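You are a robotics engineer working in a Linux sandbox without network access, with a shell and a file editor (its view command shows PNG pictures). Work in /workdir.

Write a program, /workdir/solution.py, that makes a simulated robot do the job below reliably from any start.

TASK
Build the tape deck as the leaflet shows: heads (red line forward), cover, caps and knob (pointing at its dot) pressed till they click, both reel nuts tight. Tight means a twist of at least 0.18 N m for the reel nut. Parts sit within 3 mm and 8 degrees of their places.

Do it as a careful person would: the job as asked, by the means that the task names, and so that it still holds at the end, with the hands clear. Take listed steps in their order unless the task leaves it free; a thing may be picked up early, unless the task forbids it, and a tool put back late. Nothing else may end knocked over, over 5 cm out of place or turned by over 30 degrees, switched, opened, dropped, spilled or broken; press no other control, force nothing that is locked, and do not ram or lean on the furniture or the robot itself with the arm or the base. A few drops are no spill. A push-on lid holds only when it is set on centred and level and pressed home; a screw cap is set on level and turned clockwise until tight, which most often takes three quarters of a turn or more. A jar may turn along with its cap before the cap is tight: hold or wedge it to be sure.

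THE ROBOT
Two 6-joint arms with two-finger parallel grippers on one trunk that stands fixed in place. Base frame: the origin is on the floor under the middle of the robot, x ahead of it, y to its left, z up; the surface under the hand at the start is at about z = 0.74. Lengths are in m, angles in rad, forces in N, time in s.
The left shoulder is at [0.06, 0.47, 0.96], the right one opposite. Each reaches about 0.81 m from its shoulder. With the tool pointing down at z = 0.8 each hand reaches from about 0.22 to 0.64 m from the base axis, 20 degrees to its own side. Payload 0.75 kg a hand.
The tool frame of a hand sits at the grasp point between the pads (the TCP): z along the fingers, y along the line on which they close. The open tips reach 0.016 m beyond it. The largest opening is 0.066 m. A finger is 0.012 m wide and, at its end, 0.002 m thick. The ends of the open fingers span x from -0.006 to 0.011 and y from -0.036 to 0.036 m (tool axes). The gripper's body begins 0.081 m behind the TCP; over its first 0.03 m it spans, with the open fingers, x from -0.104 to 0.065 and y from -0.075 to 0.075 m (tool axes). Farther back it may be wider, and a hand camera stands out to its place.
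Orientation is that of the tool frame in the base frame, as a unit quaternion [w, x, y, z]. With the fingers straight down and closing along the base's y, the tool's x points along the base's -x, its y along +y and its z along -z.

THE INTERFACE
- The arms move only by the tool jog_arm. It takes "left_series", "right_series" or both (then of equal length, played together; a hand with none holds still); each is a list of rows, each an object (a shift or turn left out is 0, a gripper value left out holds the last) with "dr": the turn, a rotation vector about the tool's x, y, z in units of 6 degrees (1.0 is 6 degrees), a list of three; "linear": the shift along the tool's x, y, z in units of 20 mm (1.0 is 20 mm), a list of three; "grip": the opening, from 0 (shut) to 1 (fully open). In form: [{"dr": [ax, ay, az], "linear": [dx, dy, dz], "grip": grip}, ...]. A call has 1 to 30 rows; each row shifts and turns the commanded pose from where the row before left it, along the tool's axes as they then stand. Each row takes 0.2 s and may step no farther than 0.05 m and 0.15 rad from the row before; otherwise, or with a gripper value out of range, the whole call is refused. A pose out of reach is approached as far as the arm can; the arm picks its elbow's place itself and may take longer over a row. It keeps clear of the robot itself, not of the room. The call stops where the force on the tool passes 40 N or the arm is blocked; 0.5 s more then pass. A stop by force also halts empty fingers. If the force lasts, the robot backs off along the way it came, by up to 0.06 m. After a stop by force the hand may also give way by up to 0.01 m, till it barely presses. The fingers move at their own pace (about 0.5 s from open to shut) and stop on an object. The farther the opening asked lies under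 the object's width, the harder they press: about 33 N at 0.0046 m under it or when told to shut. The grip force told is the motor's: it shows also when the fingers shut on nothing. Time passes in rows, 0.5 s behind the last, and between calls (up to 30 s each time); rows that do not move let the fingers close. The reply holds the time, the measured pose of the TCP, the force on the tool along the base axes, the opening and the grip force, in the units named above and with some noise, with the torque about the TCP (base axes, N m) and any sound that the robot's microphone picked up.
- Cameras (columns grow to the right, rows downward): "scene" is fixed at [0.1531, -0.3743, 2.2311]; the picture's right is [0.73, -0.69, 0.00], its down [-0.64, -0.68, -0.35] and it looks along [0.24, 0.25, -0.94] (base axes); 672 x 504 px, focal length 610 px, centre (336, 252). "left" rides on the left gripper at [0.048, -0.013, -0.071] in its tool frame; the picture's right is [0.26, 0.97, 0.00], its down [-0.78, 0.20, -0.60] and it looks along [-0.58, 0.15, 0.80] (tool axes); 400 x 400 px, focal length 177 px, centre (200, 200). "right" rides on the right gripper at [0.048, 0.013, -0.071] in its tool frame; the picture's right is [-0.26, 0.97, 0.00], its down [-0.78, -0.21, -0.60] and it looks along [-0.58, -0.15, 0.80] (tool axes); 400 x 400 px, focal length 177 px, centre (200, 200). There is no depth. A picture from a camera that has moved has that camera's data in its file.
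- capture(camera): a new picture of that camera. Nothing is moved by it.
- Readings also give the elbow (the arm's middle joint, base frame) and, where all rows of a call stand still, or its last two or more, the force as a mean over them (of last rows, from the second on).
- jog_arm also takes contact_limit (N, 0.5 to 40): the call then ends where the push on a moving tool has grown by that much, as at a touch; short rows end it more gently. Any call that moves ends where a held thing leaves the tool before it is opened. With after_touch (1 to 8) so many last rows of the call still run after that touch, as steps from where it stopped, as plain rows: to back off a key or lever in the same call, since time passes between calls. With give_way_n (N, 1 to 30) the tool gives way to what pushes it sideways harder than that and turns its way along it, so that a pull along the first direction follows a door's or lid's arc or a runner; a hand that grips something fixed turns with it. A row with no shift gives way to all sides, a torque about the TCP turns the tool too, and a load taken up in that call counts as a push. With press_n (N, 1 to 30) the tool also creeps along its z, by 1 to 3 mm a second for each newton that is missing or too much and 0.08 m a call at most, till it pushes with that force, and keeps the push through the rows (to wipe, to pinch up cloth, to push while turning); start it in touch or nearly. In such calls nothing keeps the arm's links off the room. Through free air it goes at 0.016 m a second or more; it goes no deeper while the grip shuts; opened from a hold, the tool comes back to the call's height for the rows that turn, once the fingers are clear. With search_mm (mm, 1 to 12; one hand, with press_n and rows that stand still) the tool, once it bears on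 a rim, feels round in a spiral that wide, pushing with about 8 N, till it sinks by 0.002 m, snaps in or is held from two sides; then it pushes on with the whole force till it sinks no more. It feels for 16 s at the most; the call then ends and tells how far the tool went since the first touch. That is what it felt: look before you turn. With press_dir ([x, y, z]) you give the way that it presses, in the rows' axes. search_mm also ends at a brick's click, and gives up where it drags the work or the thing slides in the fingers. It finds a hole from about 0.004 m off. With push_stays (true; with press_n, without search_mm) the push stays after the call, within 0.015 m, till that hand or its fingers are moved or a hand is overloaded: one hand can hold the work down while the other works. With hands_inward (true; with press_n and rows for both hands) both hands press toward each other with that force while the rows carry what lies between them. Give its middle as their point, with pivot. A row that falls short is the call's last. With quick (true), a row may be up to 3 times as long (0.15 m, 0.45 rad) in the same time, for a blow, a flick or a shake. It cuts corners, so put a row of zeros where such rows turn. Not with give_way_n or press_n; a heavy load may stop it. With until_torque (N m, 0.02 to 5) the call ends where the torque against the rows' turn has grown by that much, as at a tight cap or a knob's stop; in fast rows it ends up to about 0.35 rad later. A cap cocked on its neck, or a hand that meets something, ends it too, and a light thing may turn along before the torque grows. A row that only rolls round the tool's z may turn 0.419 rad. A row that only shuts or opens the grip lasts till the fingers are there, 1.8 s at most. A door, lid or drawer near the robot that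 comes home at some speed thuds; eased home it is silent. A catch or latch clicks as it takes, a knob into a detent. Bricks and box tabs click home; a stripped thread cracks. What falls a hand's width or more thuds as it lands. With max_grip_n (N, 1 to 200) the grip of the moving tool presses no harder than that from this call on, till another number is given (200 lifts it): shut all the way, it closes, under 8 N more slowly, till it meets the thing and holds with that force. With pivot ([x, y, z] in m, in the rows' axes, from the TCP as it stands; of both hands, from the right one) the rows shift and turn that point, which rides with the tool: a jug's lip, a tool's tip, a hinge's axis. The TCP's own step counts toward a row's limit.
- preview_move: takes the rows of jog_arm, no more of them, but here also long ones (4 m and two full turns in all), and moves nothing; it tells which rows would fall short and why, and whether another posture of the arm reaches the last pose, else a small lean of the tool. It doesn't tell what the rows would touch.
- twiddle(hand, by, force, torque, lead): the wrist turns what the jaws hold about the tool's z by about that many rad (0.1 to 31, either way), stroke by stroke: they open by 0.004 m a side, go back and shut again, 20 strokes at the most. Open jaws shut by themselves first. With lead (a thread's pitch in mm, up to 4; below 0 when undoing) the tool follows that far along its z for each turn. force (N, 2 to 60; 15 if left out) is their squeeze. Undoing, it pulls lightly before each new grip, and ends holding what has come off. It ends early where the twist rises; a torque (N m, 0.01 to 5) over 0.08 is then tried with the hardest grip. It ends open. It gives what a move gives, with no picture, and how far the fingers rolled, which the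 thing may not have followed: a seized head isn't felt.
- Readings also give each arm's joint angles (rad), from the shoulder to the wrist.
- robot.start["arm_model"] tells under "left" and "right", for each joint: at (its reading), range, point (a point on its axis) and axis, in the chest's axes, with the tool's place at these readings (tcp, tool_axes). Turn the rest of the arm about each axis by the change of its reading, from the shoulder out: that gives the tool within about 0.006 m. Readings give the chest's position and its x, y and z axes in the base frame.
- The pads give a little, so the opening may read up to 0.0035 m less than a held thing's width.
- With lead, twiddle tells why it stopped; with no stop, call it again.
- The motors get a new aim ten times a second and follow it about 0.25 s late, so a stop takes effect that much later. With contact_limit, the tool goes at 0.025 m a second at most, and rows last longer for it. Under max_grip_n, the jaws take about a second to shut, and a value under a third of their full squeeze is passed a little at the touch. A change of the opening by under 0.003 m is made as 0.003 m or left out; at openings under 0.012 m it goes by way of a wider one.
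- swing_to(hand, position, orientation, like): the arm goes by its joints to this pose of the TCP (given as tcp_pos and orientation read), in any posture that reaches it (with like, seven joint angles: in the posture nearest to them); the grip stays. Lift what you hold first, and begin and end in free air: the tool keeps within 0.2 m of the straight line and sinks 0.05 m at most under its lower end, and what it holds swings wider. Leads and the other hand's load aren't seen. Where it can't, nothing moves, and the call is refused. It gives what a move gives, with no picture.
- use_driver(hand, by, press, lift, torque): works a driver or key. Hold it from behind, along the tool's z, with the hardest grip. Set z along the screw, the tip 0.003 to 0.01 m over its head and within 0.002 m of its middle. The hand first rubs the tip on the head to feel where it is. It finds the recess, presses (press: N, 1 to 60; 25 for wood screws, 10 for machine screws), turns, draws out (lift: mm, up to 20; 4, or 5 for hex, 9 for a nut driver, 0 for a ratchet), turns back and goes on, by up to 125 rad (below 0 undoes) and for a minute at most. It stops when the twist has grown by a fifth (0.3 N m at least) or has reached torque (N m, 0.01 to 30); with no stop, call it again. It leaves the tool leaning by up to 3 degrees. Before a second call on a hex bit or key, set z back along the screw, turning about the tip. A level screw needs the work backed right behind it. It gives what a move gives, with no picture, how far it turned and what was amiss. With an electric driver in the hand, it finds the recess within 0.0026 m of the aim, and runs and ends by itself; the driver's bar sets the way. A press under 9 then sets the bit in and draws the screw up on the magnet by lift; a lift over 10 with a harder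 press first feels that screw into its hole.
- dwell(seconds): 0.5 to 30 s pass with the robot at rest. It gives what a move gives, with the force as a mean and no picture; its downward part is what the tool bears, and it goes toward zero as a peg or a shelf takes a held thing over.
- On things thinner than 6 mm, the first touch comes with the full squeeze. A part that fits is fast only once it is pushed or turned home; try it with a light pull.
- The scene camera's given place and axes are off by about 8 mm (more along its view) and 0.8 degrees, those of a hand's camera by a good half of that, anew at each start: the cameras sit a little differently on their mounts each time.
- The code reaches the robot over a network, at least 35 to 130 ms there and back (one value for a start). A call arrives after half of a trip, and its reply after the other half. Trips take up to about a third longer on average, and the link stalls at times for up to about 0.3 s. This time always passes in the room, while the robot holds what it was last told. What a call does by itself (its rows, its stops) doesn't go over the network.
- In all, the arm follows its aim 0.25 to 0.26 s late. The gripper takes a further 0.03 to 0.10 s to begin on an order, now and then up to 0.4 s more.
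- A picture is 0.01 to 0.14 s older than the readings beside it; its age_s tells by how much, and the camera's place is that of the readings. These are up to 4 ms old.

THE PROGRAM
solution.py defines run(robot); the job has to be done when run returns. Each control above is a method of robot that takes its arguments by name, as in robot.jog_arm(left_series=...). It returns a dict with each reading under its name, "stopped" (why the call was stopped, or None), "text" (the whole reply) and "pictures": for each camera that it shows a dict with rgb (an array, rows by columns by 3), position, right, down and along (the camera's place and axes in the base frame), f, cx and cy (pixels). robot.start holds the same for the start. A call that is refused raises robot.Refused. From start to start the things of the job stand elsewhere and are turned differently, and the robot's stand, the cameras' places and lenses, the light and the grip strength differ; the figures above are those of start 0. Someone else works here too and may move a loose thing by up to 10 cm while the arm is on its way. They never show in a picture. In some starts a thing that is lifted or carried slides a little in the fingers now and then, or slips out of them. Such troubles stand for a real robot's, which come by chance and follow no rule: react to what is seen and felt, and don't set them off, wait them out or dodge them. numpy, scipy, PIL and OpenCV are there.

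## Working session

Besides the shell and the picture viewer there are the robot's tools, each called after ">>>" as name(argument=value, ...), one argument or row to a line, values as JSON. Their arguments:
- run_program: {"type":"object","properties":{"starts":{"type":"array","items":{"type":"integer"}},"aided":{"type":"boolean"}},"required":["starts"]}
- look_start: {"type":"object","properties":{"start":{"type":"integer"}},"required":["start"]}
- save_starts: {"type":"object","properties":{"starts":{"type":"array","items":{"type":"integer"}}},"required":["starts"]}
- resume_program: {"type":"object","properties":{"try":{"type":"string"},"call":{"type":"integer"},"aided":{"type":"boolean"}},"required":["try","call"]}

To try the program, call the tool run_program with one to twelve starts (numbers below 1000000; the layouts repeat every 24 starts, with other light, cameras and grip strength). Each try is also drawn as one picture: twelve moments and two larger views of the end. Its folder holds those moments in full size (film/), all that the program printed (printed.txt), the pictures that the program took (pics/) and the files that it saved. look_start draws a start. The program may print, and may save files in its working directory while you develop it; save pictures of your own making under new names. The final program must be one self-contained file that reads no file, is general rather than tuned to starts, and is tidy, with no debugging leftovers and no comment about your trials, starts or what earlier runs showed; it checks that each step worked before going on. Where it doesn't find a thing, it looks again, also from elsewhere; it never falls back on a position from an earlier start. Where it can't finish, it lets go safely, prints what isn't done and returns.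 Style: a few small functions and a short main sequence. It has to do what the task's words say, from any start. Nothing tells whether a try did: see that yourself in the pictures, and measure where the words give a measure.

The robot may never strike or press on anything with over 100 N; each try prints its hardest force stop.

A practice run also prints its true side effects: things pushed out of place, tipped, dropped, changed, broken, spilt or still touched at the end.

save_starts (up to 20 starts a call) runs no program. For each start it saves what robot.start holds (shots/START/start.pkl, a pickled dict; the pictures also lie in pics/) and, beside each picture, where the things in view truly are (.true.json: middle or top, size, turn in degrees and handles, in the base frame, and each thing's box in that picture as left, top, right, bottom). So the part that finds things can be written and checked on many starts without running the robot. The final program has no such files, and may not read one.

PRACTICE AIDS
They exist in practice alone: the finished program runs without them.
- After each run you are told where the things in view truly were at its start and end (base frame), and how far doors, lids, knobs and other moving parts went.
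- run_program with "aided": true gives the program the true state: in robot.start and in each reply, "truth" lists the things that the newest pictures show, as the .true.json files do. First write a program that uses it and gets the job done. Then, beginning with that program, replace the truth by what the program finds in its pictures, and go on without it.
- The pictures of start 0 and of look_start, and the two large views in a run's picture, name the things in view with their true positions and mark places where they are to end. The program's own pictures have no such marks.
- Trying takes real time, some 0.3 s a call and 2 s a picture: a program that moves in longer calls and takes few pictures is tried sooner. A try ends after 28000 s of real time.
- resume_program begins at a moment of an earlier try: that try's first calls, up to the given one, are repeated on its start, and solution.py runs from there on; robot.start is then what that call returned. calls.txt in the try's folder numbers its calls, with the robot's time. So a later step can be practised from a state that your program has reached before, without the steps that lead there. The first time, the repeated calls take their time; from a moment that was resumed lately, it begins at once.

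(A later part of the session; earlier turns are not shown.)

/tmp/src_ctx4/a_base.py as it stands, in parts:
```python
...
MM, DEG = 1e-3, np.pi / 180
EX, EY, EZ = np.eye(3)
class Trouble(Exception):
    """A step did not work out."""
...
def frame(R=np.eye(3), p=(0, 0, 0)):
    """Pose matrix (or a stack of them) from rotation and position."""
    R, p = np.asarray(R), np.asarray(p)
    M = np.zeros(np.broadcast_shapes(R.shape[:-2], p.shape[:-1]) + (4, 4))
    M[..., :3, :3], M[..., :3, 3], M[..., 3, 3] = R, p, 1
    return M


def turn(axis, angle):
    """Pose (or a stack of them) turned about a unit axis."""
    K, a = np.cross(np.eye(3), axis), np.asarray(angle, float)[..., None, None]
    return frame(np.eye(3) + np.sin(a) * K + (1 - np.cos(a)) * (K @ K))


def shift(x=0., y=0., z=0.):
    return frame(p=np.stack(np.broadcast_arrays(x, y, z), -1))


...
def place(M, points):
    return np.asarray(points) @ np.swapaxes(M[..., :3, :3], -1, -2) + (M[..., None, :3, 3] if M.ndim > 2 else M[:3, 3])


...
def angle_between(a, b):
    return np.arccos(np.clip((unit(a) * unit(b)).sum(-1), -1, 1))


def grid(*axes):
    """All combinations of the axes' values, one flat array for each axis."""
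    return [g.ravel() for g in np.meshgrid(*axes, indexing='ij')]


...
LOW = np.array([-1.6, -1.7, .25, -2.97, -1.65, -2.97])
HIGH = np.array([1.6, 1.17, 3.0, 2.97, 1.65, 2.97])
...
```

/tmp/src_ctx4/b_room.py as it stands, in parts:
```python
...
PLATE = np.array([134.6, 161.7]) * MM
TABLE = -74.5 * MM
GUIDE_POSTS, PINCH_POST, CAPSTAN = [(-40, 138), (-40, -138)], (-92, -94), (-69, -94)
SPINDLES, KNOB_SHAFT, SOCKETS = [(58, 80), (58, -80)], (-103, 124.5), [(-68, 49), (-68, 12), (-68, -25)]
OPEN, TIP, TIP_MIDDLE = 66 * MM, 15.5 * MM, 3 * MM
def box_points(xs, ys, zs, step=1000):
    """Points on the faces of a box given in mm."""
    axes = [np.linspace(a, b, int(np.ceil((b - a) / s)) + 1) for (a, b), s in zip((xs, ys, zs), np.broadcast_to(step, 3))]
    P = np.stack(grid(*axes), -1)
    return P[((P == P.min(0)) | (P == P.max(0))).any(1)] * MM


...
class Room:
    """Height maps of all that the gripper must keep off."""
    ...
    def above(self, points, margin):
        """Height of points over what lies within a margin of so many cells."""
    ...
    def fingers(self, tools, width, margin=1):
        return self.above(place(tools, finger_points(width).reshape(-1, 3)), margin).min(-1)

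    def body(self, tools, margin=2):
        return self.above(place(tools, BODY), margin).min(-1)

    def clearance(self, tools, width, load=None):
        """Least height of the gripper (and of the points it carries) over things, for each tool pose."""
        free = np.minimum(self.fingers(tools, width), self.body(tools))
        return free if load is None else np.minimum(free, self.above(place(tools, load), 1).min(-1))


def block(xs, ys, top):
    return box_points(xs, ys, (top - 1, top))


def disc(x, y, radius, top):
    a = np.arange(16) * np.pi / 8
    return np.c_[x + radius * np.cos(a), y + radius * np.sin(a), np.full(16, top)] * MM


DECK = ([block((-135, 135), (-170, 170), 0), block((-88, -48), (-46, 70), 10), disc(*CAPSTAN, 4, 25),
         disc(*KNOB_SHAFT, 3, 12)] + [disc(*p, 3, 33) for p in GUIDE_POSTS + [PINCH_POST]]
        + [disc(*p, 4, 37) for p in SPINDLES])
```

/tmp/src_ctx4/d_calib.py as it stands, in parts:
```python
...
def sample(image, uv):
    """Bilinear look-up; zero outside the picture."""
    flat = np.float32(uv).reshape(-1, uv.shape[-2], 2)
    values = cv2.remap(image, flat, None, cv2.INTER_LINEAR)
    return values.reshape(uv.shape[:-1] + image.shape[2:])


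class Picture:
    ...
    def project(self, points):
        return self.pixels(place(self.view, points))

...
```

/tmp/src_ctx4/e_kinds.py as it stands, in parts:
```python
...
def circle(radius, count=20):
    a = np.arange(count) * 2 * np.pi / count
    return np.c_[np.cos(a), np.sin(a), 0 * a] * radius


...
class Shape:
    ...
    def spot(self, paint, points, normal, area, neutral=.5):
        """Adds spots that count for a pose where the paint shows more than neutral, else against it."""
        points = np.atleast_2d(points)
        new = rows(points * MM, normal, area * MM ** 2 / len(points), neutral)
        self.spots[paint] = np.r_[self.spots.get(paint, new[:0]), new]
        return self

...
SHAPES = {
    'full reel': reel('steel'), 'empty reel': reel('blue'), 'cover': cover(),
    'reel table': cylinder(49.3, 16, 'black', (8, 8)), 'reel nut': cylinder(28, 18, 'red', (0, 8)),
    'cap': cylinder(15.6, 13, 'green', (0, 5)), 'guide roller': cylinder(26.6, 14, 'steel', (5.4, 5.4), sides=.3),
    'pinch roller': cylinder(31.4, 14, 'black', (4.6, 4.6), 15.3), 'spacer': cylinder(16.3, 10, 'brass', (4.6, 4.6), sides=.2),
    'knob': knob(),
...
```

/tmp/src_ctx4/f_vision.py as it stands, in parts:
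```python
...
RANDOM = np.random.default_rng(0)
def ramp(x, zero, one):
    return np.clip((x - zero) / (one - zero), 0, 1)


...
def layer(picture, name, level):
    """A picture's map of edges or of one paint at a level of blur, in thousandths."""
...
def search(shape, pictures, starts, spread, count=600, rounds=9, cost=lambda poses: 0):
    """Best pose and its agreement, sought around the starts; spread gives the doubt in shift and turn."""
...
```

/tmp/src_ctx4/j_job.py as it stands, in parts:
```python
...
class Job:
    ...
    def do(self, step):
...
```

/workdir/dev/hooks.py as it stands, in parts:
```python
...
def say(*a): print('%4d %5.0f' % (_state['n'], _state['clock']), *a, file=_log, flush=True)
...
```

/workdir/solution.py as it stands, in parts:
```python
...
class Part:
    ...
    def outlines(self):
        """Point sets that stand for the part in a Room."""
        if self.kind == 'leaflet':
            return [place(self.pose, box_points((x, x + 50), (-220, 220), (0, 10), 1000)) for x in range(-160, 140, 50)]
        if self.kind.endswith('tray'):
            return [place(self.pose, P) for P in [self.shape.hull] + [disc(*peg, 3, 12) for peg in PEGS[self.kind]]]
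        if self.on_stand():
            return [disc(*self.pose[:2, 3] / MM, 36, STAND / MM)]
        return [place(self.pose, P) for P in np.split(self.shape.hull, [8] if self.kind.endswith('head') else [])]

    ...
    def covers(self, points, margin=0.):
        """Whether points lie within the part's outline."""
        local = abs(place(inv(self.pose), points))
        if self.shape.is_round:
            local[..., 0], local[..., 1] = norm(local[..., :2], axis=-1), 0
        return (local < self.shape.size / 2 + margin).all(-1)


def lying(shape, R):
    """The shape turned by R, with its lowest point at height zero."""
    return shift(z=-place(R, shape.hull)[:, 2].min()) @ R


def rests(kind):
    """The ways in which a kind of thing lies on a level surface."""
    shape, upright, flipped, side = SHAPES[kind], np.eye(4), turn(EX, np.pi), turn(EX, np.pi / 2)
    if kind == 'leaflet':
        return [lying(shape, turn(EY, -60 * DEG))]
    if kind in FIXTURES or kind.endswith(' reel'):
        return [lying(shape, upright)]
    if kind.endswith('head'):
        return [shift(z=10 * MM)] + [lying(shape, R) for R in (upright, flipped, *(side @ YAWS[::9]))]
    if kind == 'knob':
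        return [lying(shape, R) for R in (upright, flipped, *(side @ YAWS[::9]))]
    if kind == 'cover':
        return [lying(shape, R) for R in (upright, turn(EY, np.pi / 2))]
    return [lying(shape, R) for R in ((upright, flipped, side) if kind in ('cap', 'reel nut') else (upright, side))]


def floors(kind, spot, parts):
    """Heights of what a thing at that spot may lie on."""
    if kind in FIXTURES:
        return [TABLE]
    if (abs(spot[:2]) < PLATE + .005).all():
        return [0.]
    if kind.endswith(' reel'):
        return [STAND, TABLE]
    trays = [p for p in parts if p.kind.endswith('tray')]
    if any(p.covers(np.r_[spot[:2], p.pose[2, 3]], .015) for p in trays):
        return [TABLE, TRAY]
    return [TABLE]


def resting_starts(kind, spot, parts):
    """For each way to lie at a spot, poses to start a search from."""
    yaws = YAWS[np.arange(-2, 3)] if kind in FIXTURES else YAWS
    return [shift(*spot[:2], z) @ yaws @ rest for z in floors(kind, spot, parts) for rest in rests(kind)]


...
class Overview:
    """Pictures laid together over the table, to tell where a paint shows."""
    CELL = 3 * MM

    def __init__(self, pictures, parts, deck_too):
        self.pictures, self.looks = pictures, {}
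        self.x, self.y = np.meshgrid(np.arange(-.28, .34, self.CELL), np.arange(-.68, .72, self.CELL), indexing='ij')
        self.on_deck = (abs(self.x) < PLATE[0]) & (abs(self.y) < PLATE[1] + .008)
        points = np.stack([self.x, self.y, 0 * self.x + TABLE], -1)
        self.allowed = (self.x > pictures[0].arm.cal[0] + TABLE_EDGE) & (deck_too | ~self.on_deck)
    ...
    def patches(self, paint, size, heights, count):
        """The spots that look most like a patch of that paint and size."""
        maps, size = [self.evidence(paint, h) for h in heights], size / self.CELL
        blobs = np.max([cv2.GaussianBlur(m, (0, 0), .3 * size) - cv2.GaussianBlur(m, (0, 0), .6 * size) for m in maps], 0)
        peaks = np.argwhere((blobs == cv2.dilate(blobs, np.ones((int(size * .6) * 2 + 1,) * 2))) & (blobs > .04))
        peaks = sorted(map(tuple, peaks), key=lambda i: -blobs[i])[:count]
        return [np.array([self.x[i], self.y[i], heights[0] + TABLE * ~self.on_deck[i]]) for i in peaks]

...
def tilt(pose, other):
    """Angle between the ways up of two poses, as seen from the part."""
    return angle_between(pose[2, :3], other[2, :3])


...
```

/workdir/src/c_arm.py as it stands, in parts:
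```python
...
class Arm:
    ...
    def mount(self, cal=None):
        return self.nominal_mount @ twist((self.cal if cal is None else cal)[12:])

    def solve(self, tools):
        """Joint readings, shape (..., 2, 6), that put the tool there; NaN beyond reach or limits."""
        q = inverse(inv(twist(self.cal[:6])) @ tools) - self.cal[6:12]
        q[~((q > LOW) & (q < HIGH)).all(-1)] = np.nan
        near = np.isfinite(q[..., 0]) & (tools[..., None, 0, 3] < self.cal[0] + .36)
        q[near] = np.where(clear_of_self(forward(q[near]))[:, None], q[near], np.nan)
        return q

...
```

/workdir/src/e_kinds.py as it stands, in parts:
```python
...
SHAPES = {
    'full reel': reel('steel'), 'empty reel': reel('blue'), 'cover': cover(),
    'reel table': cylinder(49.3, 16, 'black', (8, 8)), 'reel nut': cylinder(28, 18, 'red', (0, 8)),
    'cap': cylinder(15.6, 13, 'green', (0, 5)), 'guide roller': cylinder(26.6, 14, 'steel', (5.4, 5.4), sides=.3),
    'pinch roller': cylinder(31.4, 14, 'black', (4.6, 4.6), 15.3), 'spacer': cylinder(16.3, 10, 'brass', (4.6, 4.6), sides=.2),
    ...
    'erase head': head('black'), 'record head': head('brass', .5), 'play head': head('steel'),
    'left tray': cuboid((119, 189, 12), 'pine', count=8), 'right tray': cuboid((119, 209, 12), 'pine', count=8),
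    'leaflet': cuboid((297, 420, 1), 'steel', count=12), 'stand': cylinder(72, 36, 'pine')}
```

```bash
cd /workdir && cat > src/g_scene.py <<'E'


# ---------------------------------------------------------------- the things on the table

COUNTS = {'spacer': 3, 'cap': 3, 'guide roller': 2, 'reel table': 2, 'reel nut': 2}
TRAYS, REELS = ('left tray', 'right tray'), ('full reel', 'empty reel')
FIXTURES, LARGE = TRAYS + ('leaflet', 'stand'), REELS + ('cover', 'reel table')
SMALL = tuple(kind for kind in SHAPES if kind not in FIXTURES + LARGE)
PEGS = {'left tray': [(-29, 72), (-29, 27), (-29, -17)], 'right tray': [(30, 80), (30, 28), (30, -26)]}
TRAY, STAND = TABLE + 12 * MM, TABLE + 36 * MM
YAWS = turn(EZ, np.arange(36) * 10 * DEG)
LIKELY, SURE = .45, .6      # agreement of a part with pictures from afar and from close by
TABLE_EDGE = .135
UNSEEN = [block((-300, 300), (-700, 700), 0)] + [block((200 + 25 * i, 600), (-330, 330), -25 + 45 * i) for i in range(6)]


def over_deck(points, margin=0.):
    return (abs(points[..., :2]) < PLATE + margin).all(-1)


class Part:
    def __init__(self, kind, pose, score=1.):
        self.kind, self.shape, self.pose, self.score = kind, SHAPES[kind], pose, score
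        self.checked = self.fitted = False

    @property
    def middle(self):
        return self.pose[:3, 3]

    def top(self):
        return place(self.pose, self.shape.hull)[:, 2].max()

    def merit(self):
        """Of two parts seen in one place, the one that explains more."""
        return (self.score - .2) * self.shape.scale ** .5

    def outlines(self):
        """Point sets that stand for the part in a Room."""
        if self.kind == 'leaflet':
            return [place(self.pose, box_points((x, x + 50), (-220, 220), (0, 10), 1000)) for x in range(-160, 140, 50)]
        if self.kind in TRAYS:
            return [place(self.pose, P) for P in [self.shape.hull] + [disc(*peg, 3, 12) for peg in PEGS[self.kind]]]
        if self.on_stand():
            return self.stand().outlines()
        return [place(self.pose, P) for P in np.split(self.shape.hull, [8] if self.kind.endswith('head') else [])]

    def on_stand(self):
        return self.kind in REELS and STAND < self.middle[2] < STAND + .012

    def stand(self):
        return Part('stand', shift(*self.middle[:2], (TABLE + STAND) / 2))

    def covers(self, points, margin=0.):
        """Whether points lie within the part's outline."""
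        local = abs(place(inv(self.pose), points))
        if self.shape.is_round:
            local[..., 0], local[..., 1] = norm(local[..., :2], axis=-1), 0
        return (local < self.shape.size / 2 + margin).all(-1)

    def overlaps(self, other):
        return ((self.kind in FIXTURES) == (other.kind in FIXTURES)
                and (self.covers(other.middle, 3 * MM) or other.covers(self.middle, 3 * MM)))


def missing(parts, kinds=LARGE + SMALL):
    return [kind for kind in kinds if sum(p.kind == kind for p in parts) < COUNTS.get(kind, 1)]


def room_of(parts):
    roofs = [(p.middle, 64 * MM, 6.5 * MM) for p in parts if p.on_stand()]
    return Room(DECK + [points for p in parts for points in p.outlines()], roofs)


def lying(shape, R):
    """The shape turned by R, with its lowest point at height zero."""
    return shift(z=-place(R, shape.hull)[:, 2].min()) @ R


def rests(kind):
    """The ways in which a kind of thing lies on a level surface."""
    shape, upright, flipped, side = SHAPES[kind], np.eye(4), turn(EX, np.pi), turn(EX, np.pi / 2)
    if kind == 'leaflet':
        return [lying(shape, turn(EY, -60 * DEG))]
    if kind in FIXTURES + REELS:
        return [lying(shape, upright)]
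    if kind.endswith('head'):
        return [shift(z=10 * MM)] + [lying(shape, R) for R in (upright, flipped, *(side @ YAWS[::9]))]
    if kind == 'knob':
        return [lying(shape, R) for R in (upright, flipped, *(side @ YAWS[::9]))]
    if kind == 'cover':
        return [lying(shape, R) for R in (upright, flipped, turn(EY, np.pi / 2), turn(EY, -np.pi / 2))]
    return [lying(shape, R) for R in ((upright, flipped, side) if kind in ('cap', 'reel nut') else (upright, side))]


def floors(kind, spot, parts):
    """Heights of what a thing at that spot may lie on."""
    if kind in FIXTURES:
        return [TABLE]
    lowest = [0.] if over_deck(spot, .005) else [STAND, TABLE] if kind in REELS else [TABLE]
    return lowest + [p.top() for p in parts if p.kind in TRAYS + LARGE and p.covers(np.r_[spot[:2], p.middle[2]], .015)]


def resting_starts(kind, spot, parts):
    """For each way to lie at a spot, poses to start a search from."""
    yaws = YAWS[np.arange(-2, 3)] if kind in FIXTURES else YAWS
    return [shift(*spot[:2], z) @ yaws @ rest for z in floors(kind, spot, parts) for rest in rests(kind)]


def sight(picture, points, parts):
    """How well a picture shows the points: from nearby, from above, and not behind fingers, deck or reels."""
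    ray = picture.camera[:3, 3] - points

    def at_height(z):
        return points + ray * (z - points[..., 2:]) / ray[..., 2:]
    hidden = over_deck(at_height(0), .004) & (points[..., 2] < 0)
    for reel in (p for p in parts if p.on_stand()):
        hidden |= reel.covers(at_height(reel.middle[2])) & (points[..., 2] < STAND)
    steep = np.maximum(ray[..., 2], 0) / norm(ray, axis=-1)
    return sample(picture.free, picture.project(points)) * ~hidden * steep ** 4 / (ray * ray).sum(-1)


def best_views(pictures, point, parts, count=4):
    worth = np.array([sight(p, point[None], parts)[0] for p in pictures])
    return [pictures[i] for i in np.argsort(-worth)[:count] if worth[i] > .08 * worth.max()]


class Overview:
    """Pictures laid together over the table, to tell where a paint shows."""
    CELL = 3 * MM

    def __init__(self, pictures, parts, deck_too):
        self.pictures, self.parts, self.looks = pictures, parts, {}
        x, y = np.meshgrid(np.arange(-.32, .4, self.CELL), np.arange(-.7, .76, self.CELL), indexing='ij')
        self.points = np.stack([x, y, 0 * x], -1)
        self.points[..., 2] = np.where(over_deck(self.points, .004), 0, TABLE)
        self.allowed = (x > pictures[0].arm.cal[0] + TABLE_EDGE) & (deck_too | (self.points[..., 2] < 0))
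        for leaflet in (p for p in parts if p.kind == 'leaflet'):
            local = place(inv(leaflet.pose), self.points)
            self.allowed &= (local[..., 2] > .008) | (abs(local[..., 1]) > .22)

    def evidence(self, paint, height):
        if height not in self.looks:
            points = self.points + height * EZ
            self.looks[height] = [(np.float32(p.project(points)), np.float32(sight(p, points, self.parts) * self.allowed))
                                  for p in self.pictures]
        shown = sum(sample(layer(p, paint, 2), uv) * worth for p, (uv, worth) in zip(self.pictures, self.looks[height]))
        return shown / (1000 * sum(worth for _, worth in self.looks[height]) + 500)

    def patches(self, paint, size, heights, count):
        """The spots that look most like a patch of that paint and size."""
        maps, size = [self.evidence(paint, h) for h in heights], size / self.CELL
        blobs = np.max([cv2.GaussianBlur(m, (0, 0), .3 * size) - cv2.GaussianBlur(m, (0, 0), .6 * size) for m in maps], 0)
        peaks = np.argwhere((blobs == cv2.dilate(blobs, np.ones((int(size * .6) * 2 + 1,) * 2))) & (blobs > .04))
        return [self.points[i] + heights[0] * EZ for i in sorted(map(tuple, peaks), key=lambda i: -blobs[i])[:count]]

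    def candidates(self, kind):
        shape = SHAPES[kind]
        if kind not in SMALL:
            return self.patches(shape.paint, shape.scale, (.048, .024) if kind in REELS else (.024,), 5)
        spots = []
        for paint in {'black': ('black', 'steel', 'brass'), 'steel': ('steel', 'black')}.get(shape.paint, [shape.paint]):
            for new in self.patches(paint, .02, (.012, .024), 14 if paint == shape.paint else 10):
                if all(norm(new - old) > .01 for old in spots):
                    spots.append(new)
        return spots

    def sightings(self, kind):
        """Likely places of a kind of thing, as parts, the best first."""
        spots = [s for s in self.candidates(kind) if not any(p.covers(s) for p in self.parts if p.kind not in FIXTURES)]
        found = [guess(kind, best_views(self.pictures, spot, self.parts), spot, self.parts) for spot in spots]
        return sorted((part for part in found if part), key=lambda part: -part.score)


def guess(kind, pictures, spot, parts):
    """A part of that kind resting near the spot, if the pictures allow for one."""
    if pictures:
        starts, doubt = np.concatenate(resting_starts(kind, spot, parts)), .002 + .1 * SHAPES[kind].scale
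        pose, score = search(SHAPES[kind], pictures[:2], starts, [doubt, doubt, 0, 0, 0, .1], 400, 4)
        if score > .6 * LIKELY:
            starts[:, :2, 3] = pose[:2, 3]
            return Part(kind, *search(SHAPES[kind], pictures, starts, [doubt / 2, doubt / 2, 0, 0, 0, .1], 900))


def find_leaflet(pictures):
    views = best_views(pictures, np.array([.3, 0, 0]), [])
    starts = shift(.37, 0, TABLE) @ rests('leaflet')[0]
    return Part('leaflet', *search(SHAPES['leaflet'], views, starts[None], [.04, .07, 0, 0, 0, .25], 3000, 14))


def take_stock(pictures, parts):
    """Adds to the parts the things that the pictures show, the plainest kinds first."""
    for kinds in (TRAYS, LARGE, ('reel nut', 'cap'), LARGE + SMALL):
        overview = Overview(pictures, parts, False)
        for new in sorted((new for kind in missing(parts, kinds) for new in overview.sightings(kind)), key=Part.merit)[::-1]:
            if new.score > LIKELY and missing(parts, [new.kind]) and not any(new.overlaps(p) for p in parts):
                parts.append(new)


def tilt(pose, other):
    """Angle between the ways up of two poses, as seen from the part."""
    return angle_between(pose[2, :3], other[2, :3])


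def locate(kind, pictures, spot, parts):
    """A part near a spot: lying in one of its ways, or leaning if that fits clearly better."""
    shape, doubt = SHAPES[kind], 4 * MM
    found = [search(shape, pictures, starts, [doubt, doubt, 0, 0, 0, .1], 700, 7) for starts in resting_starts(kind, spot, parts)]
    found.sort(key=lambda f: -f[1])
    level = Part(kind, *max((search(shape, pictures, pose[None], [MM, MM, 0, 0, 0, .05], 300) for pose, _ in found[:3]),
                            key=lambda f: f[1]))
    starts = np.array([pose for pose, _ in found[:4]])
    starts[:, :3, 3] = level.middle
    leaning = Part(kind, *search(shape, pictures, starts, [3 * MM, 3 * MM, 3 * MM, .4, .4, .4], 2400, 12))
    ground = room_of(parts).above(leaning.middle + circle(shape.size.max() / 2 + 2 * MM), 0)
    gain = .06 if np.ptp(ground) > 2 * MM else .2
    return leaning if leaning.score > level.score + gain and tilt(leaning.pose, level.pose) > 9 * DEG else level


def identify(kind, pictures, spot, parts):
    """The part at a spot: of the expected kind, unless another kind explains the pictures clearly better."""
    part = locate(kind, pictures, spot, parts)
    rivals = [guess(other, pictures, spot, parts) for other in SMALL if other != kind] if kind in SMALL else []
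    say('identify', kind, '%.2f' % part.score, [(r.kind, round(float(r.score), 2)) for r in rivals if r and r.overlaps(part)])
    rivals = [r for r in rivals if r and r.overlaps(part) and r.score > SURE and r.merit() > 1.15 * part.merit()]
    return locate(max(rivals, key=Part.merit).kind, pictures, spot, parts) if rivals else part
E
cat > src/h_plan.py <<'E'


# ---------------------------------------------------------------- choosing grasps

HOVER = 55 * MM
SPACE = np.array([5, 2.5]) * MM     # room left beside a part by the open fingers: as a rule, and at the least
REGRASP = 2.5
AT_TIP = shift(-TIP_MIDDLE, 0, -TIP)


class Grasps:
    """Tool poses in a part's frame, each with the width that it spans and its cost; at a rim they come from the side."""

    def __init__(self, frames, widths, costs=0., at_rim=False):
        self.frames, self.widths, self.costs, self.at_rim = frames, np.broadcast_to(widths, len(frames)), costs, at_rim


def flank_grasps(kind):
    """Fingers on two flanks, pitched about the line on which they close, and reaching more or less far down."""
    shape = SHAPES[kind]
    spins = {'knob': np.arange(0, 360, 15), 'cover': [90, 270]}.get(kind, [0] if shape.is_round else [0, 90, 180, 270])
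    spin, pitch, depth = grid(np.radians(spins), np.arange(-180, 180, 7.5 if shape.is_round else 10) * DEG, [-.3, .1, .4, .7])
    frames = turn(EZ, spin) @ turn(EY, np.pi + pitch) @ shift(z=depth * min(shape.size[2] / 2, .01)) @ AT_TIP
    if kind == 'cover':
        frames = shift(z=14 * MM) @ frames
    return Grasps(frames, shape.size[0] if shape.is_round else abs(frames[:, :3, 1]) @ shape.size, .7 - depth)


def rim_grasps(slopes):
    """A reel's rim between the fingers, which slope down towards its hub."""
    slope, side = grid(np.radians(slopes), [np.pi / 2, -np.pi / 2])
    width = 12 * MM * (1 + np.sin(slope)) / np.cos(slope)
    frames = (shift(-63.5 * MM, 0, -6 * MM) @ turn(EY, np.pi / 2 + slope) @ shift(-width / 2, 0, 12 * MM)
              @ turn(EZ, side) @ AT_TIP)
    return Grasps(frames, width, 3 * abs(slope), True)


def fingertip_pushes(shape):
    """The shut fingers with their lowest corner on the middle of a part's top."""
    pitch = np.arange(-45, 46, 7.5) * DEG
    return Grasps(shift(z=shape.size[2] / 2 + 3 * MM) @ turn(EY, np.pi + pitch) @ shift(x=4 * MM * np.sign(pitch)) @ AT_TIP, 0.)


def alike(kind, pose):
    """All poses in which the part looks and works the same."""
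    if not SHAPES[kind].is_round or kind == 'knob':
        return pose[None]
    level = pose @ turn(EZ, np.arctan2(pose[2, 1], pose[2, 0]))
    return level @ (turn(EZ, np.arange(72) * 5 * DEG) if kind in REELS else YAWS)


def strain(q):
    """Cost of a posture: a stretched elbow, a straight wrist or a joint near its limit."""
    cost = (2 * ramp(q[..., 2], .8, .3) + 2 * ramp(abs(q[..., 4]), .35, .1)
            + ramp(np.minimum(q - LOW, HIGH - q)[..., [0, 1, 3, 4, 5]].min(-1), .2, 0))
    return np.nan_to_num(cost, nan=np.inf)


class Reaches:
    """How the arm can get at a part in each of some poses with each of some grasps."""

    def __init__(self, arm, poses, grasps, room, load=None):
        """With load (the part's hull) the hand may also come and go slantwise, along its fingers."""
        self.arm, self.grasps, self.poses, self.room = arm, grasps, poses, room
        size = len(poses), len(grasps.frames)
        self.cost, self.q = np.full(size, np.inf), np.zeros(size + (6,))
        self.way, self.space = np.zeros(size + (3,)), np.zeros(size)
        rises = np.einsum('pi,gij->pgj', poses[:, 2, :3], grasps.frames[:, :3, :3])
        p, g = np.nonzero((rises[..., 2] < -.42) & (abs(rises[..., 1]) < .55) | grasps.at_rim)
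        if not grasps.at_rim:
            self.consider(p, g, False, load)
        if grasps.at_rim or load is not None:
            self.consider(p, g, True, load)

    def posture(self, tools, ways):
        """The better wrist posture for each tool pose and the way to it, with its cost."""
        q = self.arm.solve(tools)
        cost = strain(q)
        for way in [ways, EZ][:1 + self.grasps.at_rim]:
            over = self.arm.solve(frame(p=HOVER * way) @ tools)
            cost = np.maximum(cost, strain(over)) + np.where(abs(q - over).max(-1) < .7, 0, np.inf)
        return q[np.arange(len(q)), cost.argmin(1)], cost.min(1)

    def leeway(self, tools, ways, width, loads):
        """The space that the fingers have beside the part on their way; zero where something is in that way."""
        room, i, space = self.room, np.arange(len(tools)), np.zeros(len(tools))
        for height in (0, .01, .02, .035, HOVER):
            lift = frame(p=height * ways[i])
            free = room.fingers(lift @ tools[i], OPEN if height == HOVER else width + 2 * SPACE[1])
            if height in (0, HOVER):
                free = np.minimum(free, room.clearance(lift @ tools[i], width))
            if loads is not None and height:
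                free = np.minimum(free, room.above(place(lift, loads[i]), 0).min(-1))
            i = i[free > MM]
        roomy = np.min([room.fingers(frame(p=h * ways[i]) @ tools[i], width + 2 * SPACE[0], 2) for h in (0, .015)], 0) > MM
        space[i] = np.where(roomy, *SPACE)
        return space

    def consider(self, p, g, slantwise, load):
        tools = self.poses[p] @ self.grasps.frames[g]
        ways = -tools[:, :3, 2] if slantwise else np.broadcast_to(EZ, (len(p), 3))
        q, cost = self.posture(tools, ways)
        if not self.grasps.at_rim:
            gaze = angle_between(-tools[:, 2, :3], self.arm.mount()[:3, 2])
            cost += 2.4 * (1 + tools[:, 2, 2]) + 4 * abs(tools[:, 2, 1]) + .3 * gaze ** 2 + slantwise
        space = np.zeros(len(p))
        for width in np.unique(self.grasps.widths.round(4)):
            i = np.nonzero((cost < self.cost[p, g]) & (abs(self.grasps.widths[g] - width) < 1e-4))[0]
            space[i] = self.leeway(tools[i], ways[i], width, None if load is None else place(self.poses[p[i]], load))
        cost += np.select([space == SPACE[0], space > 0], [0, 1.2], np.inf)
        cost[space > 0] += ramp(self.room.body(tools[space > 0], 6), .012, 0)
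        i = cost < self.cost[p, g]
        self.cost[p[i], g[i]], self.q[p[i], g[i]], self.way[p[i], g[i]], self.space[p[i], g[i]] = cost[i], q[i], ways[i], space[i]

    def best(self, extra=0.):
        """The cheapest move, given what else each pose or grasp costs."""
        total = self.cost + extra
        return Move(self, np.unravel_index(total.argmin(), total.shape), total.min())


class Move:
    """One way for an arm to get at a part: the empty hand comes and goes along way, the full one along lift."""

    def __init__(self, reaches, index, cost):
        self.arm, self.cost, self.pose, self.q = reaches.arm, cost, reaches.poses[index[0]].copy(), reaches.q[index]
        self.grasp, self.width = reaches.grasps.frames[index[1]], reaches.grasps.widths[index[1]]
        self.way, self.opening = reaches.way[index], self.width + 2 * reaches.space[index]
        self.lift = EZ if reaches.grasps.at_rim else self.way

    def tool(self, offset=np.zeros(3)):
        return frame(p=offset) @ self.pose @ self.grasp


def cheapest(moves):
    return min(moves, key=lambda move: move.cost)


def free_spots(part, room, edge):
    """Free level places to put a part down: near where it is, on the deck, and in front of the deck."""
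    x, y = grid(np.arange(edge + .04, .2, .01), np.arange(-.55, .56, .01))
    spots = np.c_[x, y, np.where(over_deck(np.c_[x, y]), 0, TABLE)]
    radius = part.shape.size.max() / 2 + .004
    around = spots[:, None] + np.concatenate([circle(radius * k, 12) for k in (.01, .5, 1)])
    crowding = sum((room.above(spots[:, None] + circle(radius + r, 20), 6) < -MM).mean(1) for r in (.005, .02, .04))
    level = (abs(room.above(around, 2)) < MM).all(1)
    costs = [np.where(level, norm(spots[:, :2] - aim, axis=1) + .5 * crowding, np.inf)
             for aim in (part.middle[:2], (.03, 0), (-.16, 0))]
    return spots[np.unique([c.argmin() for c in costs])]


class Plan:
    """The cheapest ways to bring a part to its goal, putting it down between grasps where one grasp won't do."""

    def __init__(self, arms, part, step, room, whim=0.):
        """With whim, chance has a say among grasps that are nearly as good as the best."""
        self.arms, self.part, self.room, self.whim, self.stops = arms, part, room, whim, None
        self.grasps = rim_grasps([-4]) if part.kind in REELS else flank_grasps(part.kind)
        self.goals = [shift(z=h) @ alike(part.kind, step.goal) for h in step.releases]
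        self.onward = {arm: self.to_goal(arm, self.grasps, self.goals[::2])[0] for arm in arms}

    def to_goal(self, arm, grasps, goals):
        """What it costs each grasp to end at the goal or just above it, and the best move of all."""
        options = [(Reaches(arm, poses, grasps, self.room), 250 * (poses[0, 2, 3] - goals[0][0, 2, 3])) for poses in goals]
        return np.min([r.cost.min(0) + extra for r, extra in options], 0), cheapest(r.best(extra) for r, extra in options)

    def add_stops(self):
        """Works out, for places to put the part down, what it costs to go on from them."""
        kind, yaws = self.part.kind, YAWS[::2]
        ways = rests(kind)
        ways = [ways[1], *ways[3:]] if kind.endswith('head') else ways[:1] + ways[2:3] * (kind in ('cap', 'reel nut', 'knob'))
        spots = free_spots(self.part, self.room, self.arms[0].cal[0] + TABLE_EDGE)
        self.stops = np.concatenate([frame(p=spot) @ yaws @ way for spot in spots for way in ways])
        costs = {arm: Reaches(arm, self.stops, self.grasps, self.room).cost for arm in self.arms}
        for _ in range(3):
            self.after = REGRASP + np.min([(costs[a] + self.grasps.costs + self.onward[a]).min(1) for a in self.arms], 0)
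            if len(self.goals[0]) > 1:
                upright = self.after.reshape(-1, len(yaws))[::len(ways)]
                upright[:] = upright.min(1, keepdims=True)
            for arm in self.arms:
                self.onward[arm] = np.minimum(self.onward[arm], (costs[arm] + self.after[:, None]).min(0))

    def first_move(self):
        part = self.part
        grasps = rim_grasps([25, 29, 33, 38]) if self.grasps.at_rim else self.grasps
        loose = part.shape.hull if part.middle[2] < TRAY + 2 * MM and not grasps.at_rim else None
        reaches = [Reaches(arm, alike(part.kind, part.pose), grasps, self.room, loose) for arm in self.arms]
        chance = self.whim * RANDOM.random(reaches[0].cost.shape) ** .1
        while True:
            move = cheapest(r.best(grasps.costs + chance + np.resize(self.onward[r.arm], len(grasps.frames))) for r in reaches)
            if self.stops is not None or grasps.at_rim or move.cost < 2 + REGRASP:
                break
            self.add_stops()
        if np.isinf(move.cost):
            raise Trouble(f'no way to grasp the {part.kind}')
        return move

    def to_stop(self, arm, held):
        if self.stops is None:
            self.add_stops()
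        return cheapest(Reaches(arm, shift(z=h) @ self.stops, held, self.room).best(np.minimum(self.after, 30)[:, None] + 250 * h)
                        for h in (0, 1.5 * MM, 3 * MM))

    def next_move(self, move, finish=True):
        """Where to take the part that is held as in that move, and whether that is its goal."""
        held = Grasps(move.grasp[None], move.width, at_rim=self.grasps.at_rim)
        final = best = self.to_goal(move.arm, held, self.goals)[1]
        if not held.at_rim and (final.cost > 2 + REGRASP or self.stops is not None or not finish):
            best = cheapest([self.to_stop(move.arm, held)] + [final] * finish)
        if np.isinf(best.cost):
            raise Trouble(f'no place for the {self.part.kind}')
        return best, best is final


def screw_stroke(arms, pose, room):
    """The longest clockwise sweep round a nut, as the move that begins it and the joint angles along it."""
    grasps, options = flank_grasps('reel nut'), []
    poses = pose @ YAWS[::-1]
    for arm in arms:
        reaches = Reaches(arm, poses, grasps, room)
        for first, g in np.argwhere(np.isfinite(reaches.cost)):
            turns = (first + np.arange(19)) % len(poses)
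            q, cost = reaches.q[turns, g], reaches.cost[turns, g]
            steps = np.argmin(np.r_[np.isfinite(cost[1:]) & (abs(np.diff(q, axis=0)).max(1) < .45), False])
            if steps:
                options.append((cost[:steps + 1].mean() + grasps.costs[g] + 30 / steps, reaches, (first, g), steps))
    if not options:
        raise Trouble('no way to turn the nut')
    cost, reaches, index, steps = min(options, key=lambda option: option[0])
    return Move(reaches, index, cost), steps * 10 * DEG
E
cat > src/i_steps.py <<'E'


# ---------------------------------------------------------------- the leaflet's steps

class Step:
    """A kind of part, the place of its middle, how far it slides into that place (all mm), and whether it clicks."""

    def __init__(self, kind, spot, height, slide, clicks=False):
        self.kind, self.goal, self.slide, self.clicks = kind, frame(p=np.r_[spot, height] * MM), slide * MM, clicks
        self.force = 20 if clicks else 4
        self.releases = np.array([0, 1.5, 3] if slide < 20 or clicks else [0, 2.5, 5, 8, 11]) * MM


POSTS = GUIDE_POSTS + [PINCH_POST]
NUT_TIGHT = 37.5 * MM
STEPS = ([Step(kind, socket, 20, 8, True) for kind, socket in zip(('erase head', 'record head', 'play head'), SOCKETS)]
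         + [Step('cover', SOCKETS[1], 17.5, 30, True), Step('knob', KNOB_SHAFT, 10, 10.5, True)]
         + [Step('spacer', post, 5, 33) for post in POSTS]
         + [Step(kind, post, 17, 23) for kind, post in zip(('guide roller', 'guide roller', 'pinch roller'), POSTS)]
         + [Step('cap', post, 30.5, 9, True) for post in POSTS]
         + [Step('reel table', spindle, 8, 37) for spindle in SPINDLES]
         + [Step(kind, spindle, 22, 21) for kind, spindle in zip(REELS, SPINDLES)]
         + [Step('reel nut', spindle, 44, 2) for spindle in SPINDLES])
E
```

```text
(no output)
```

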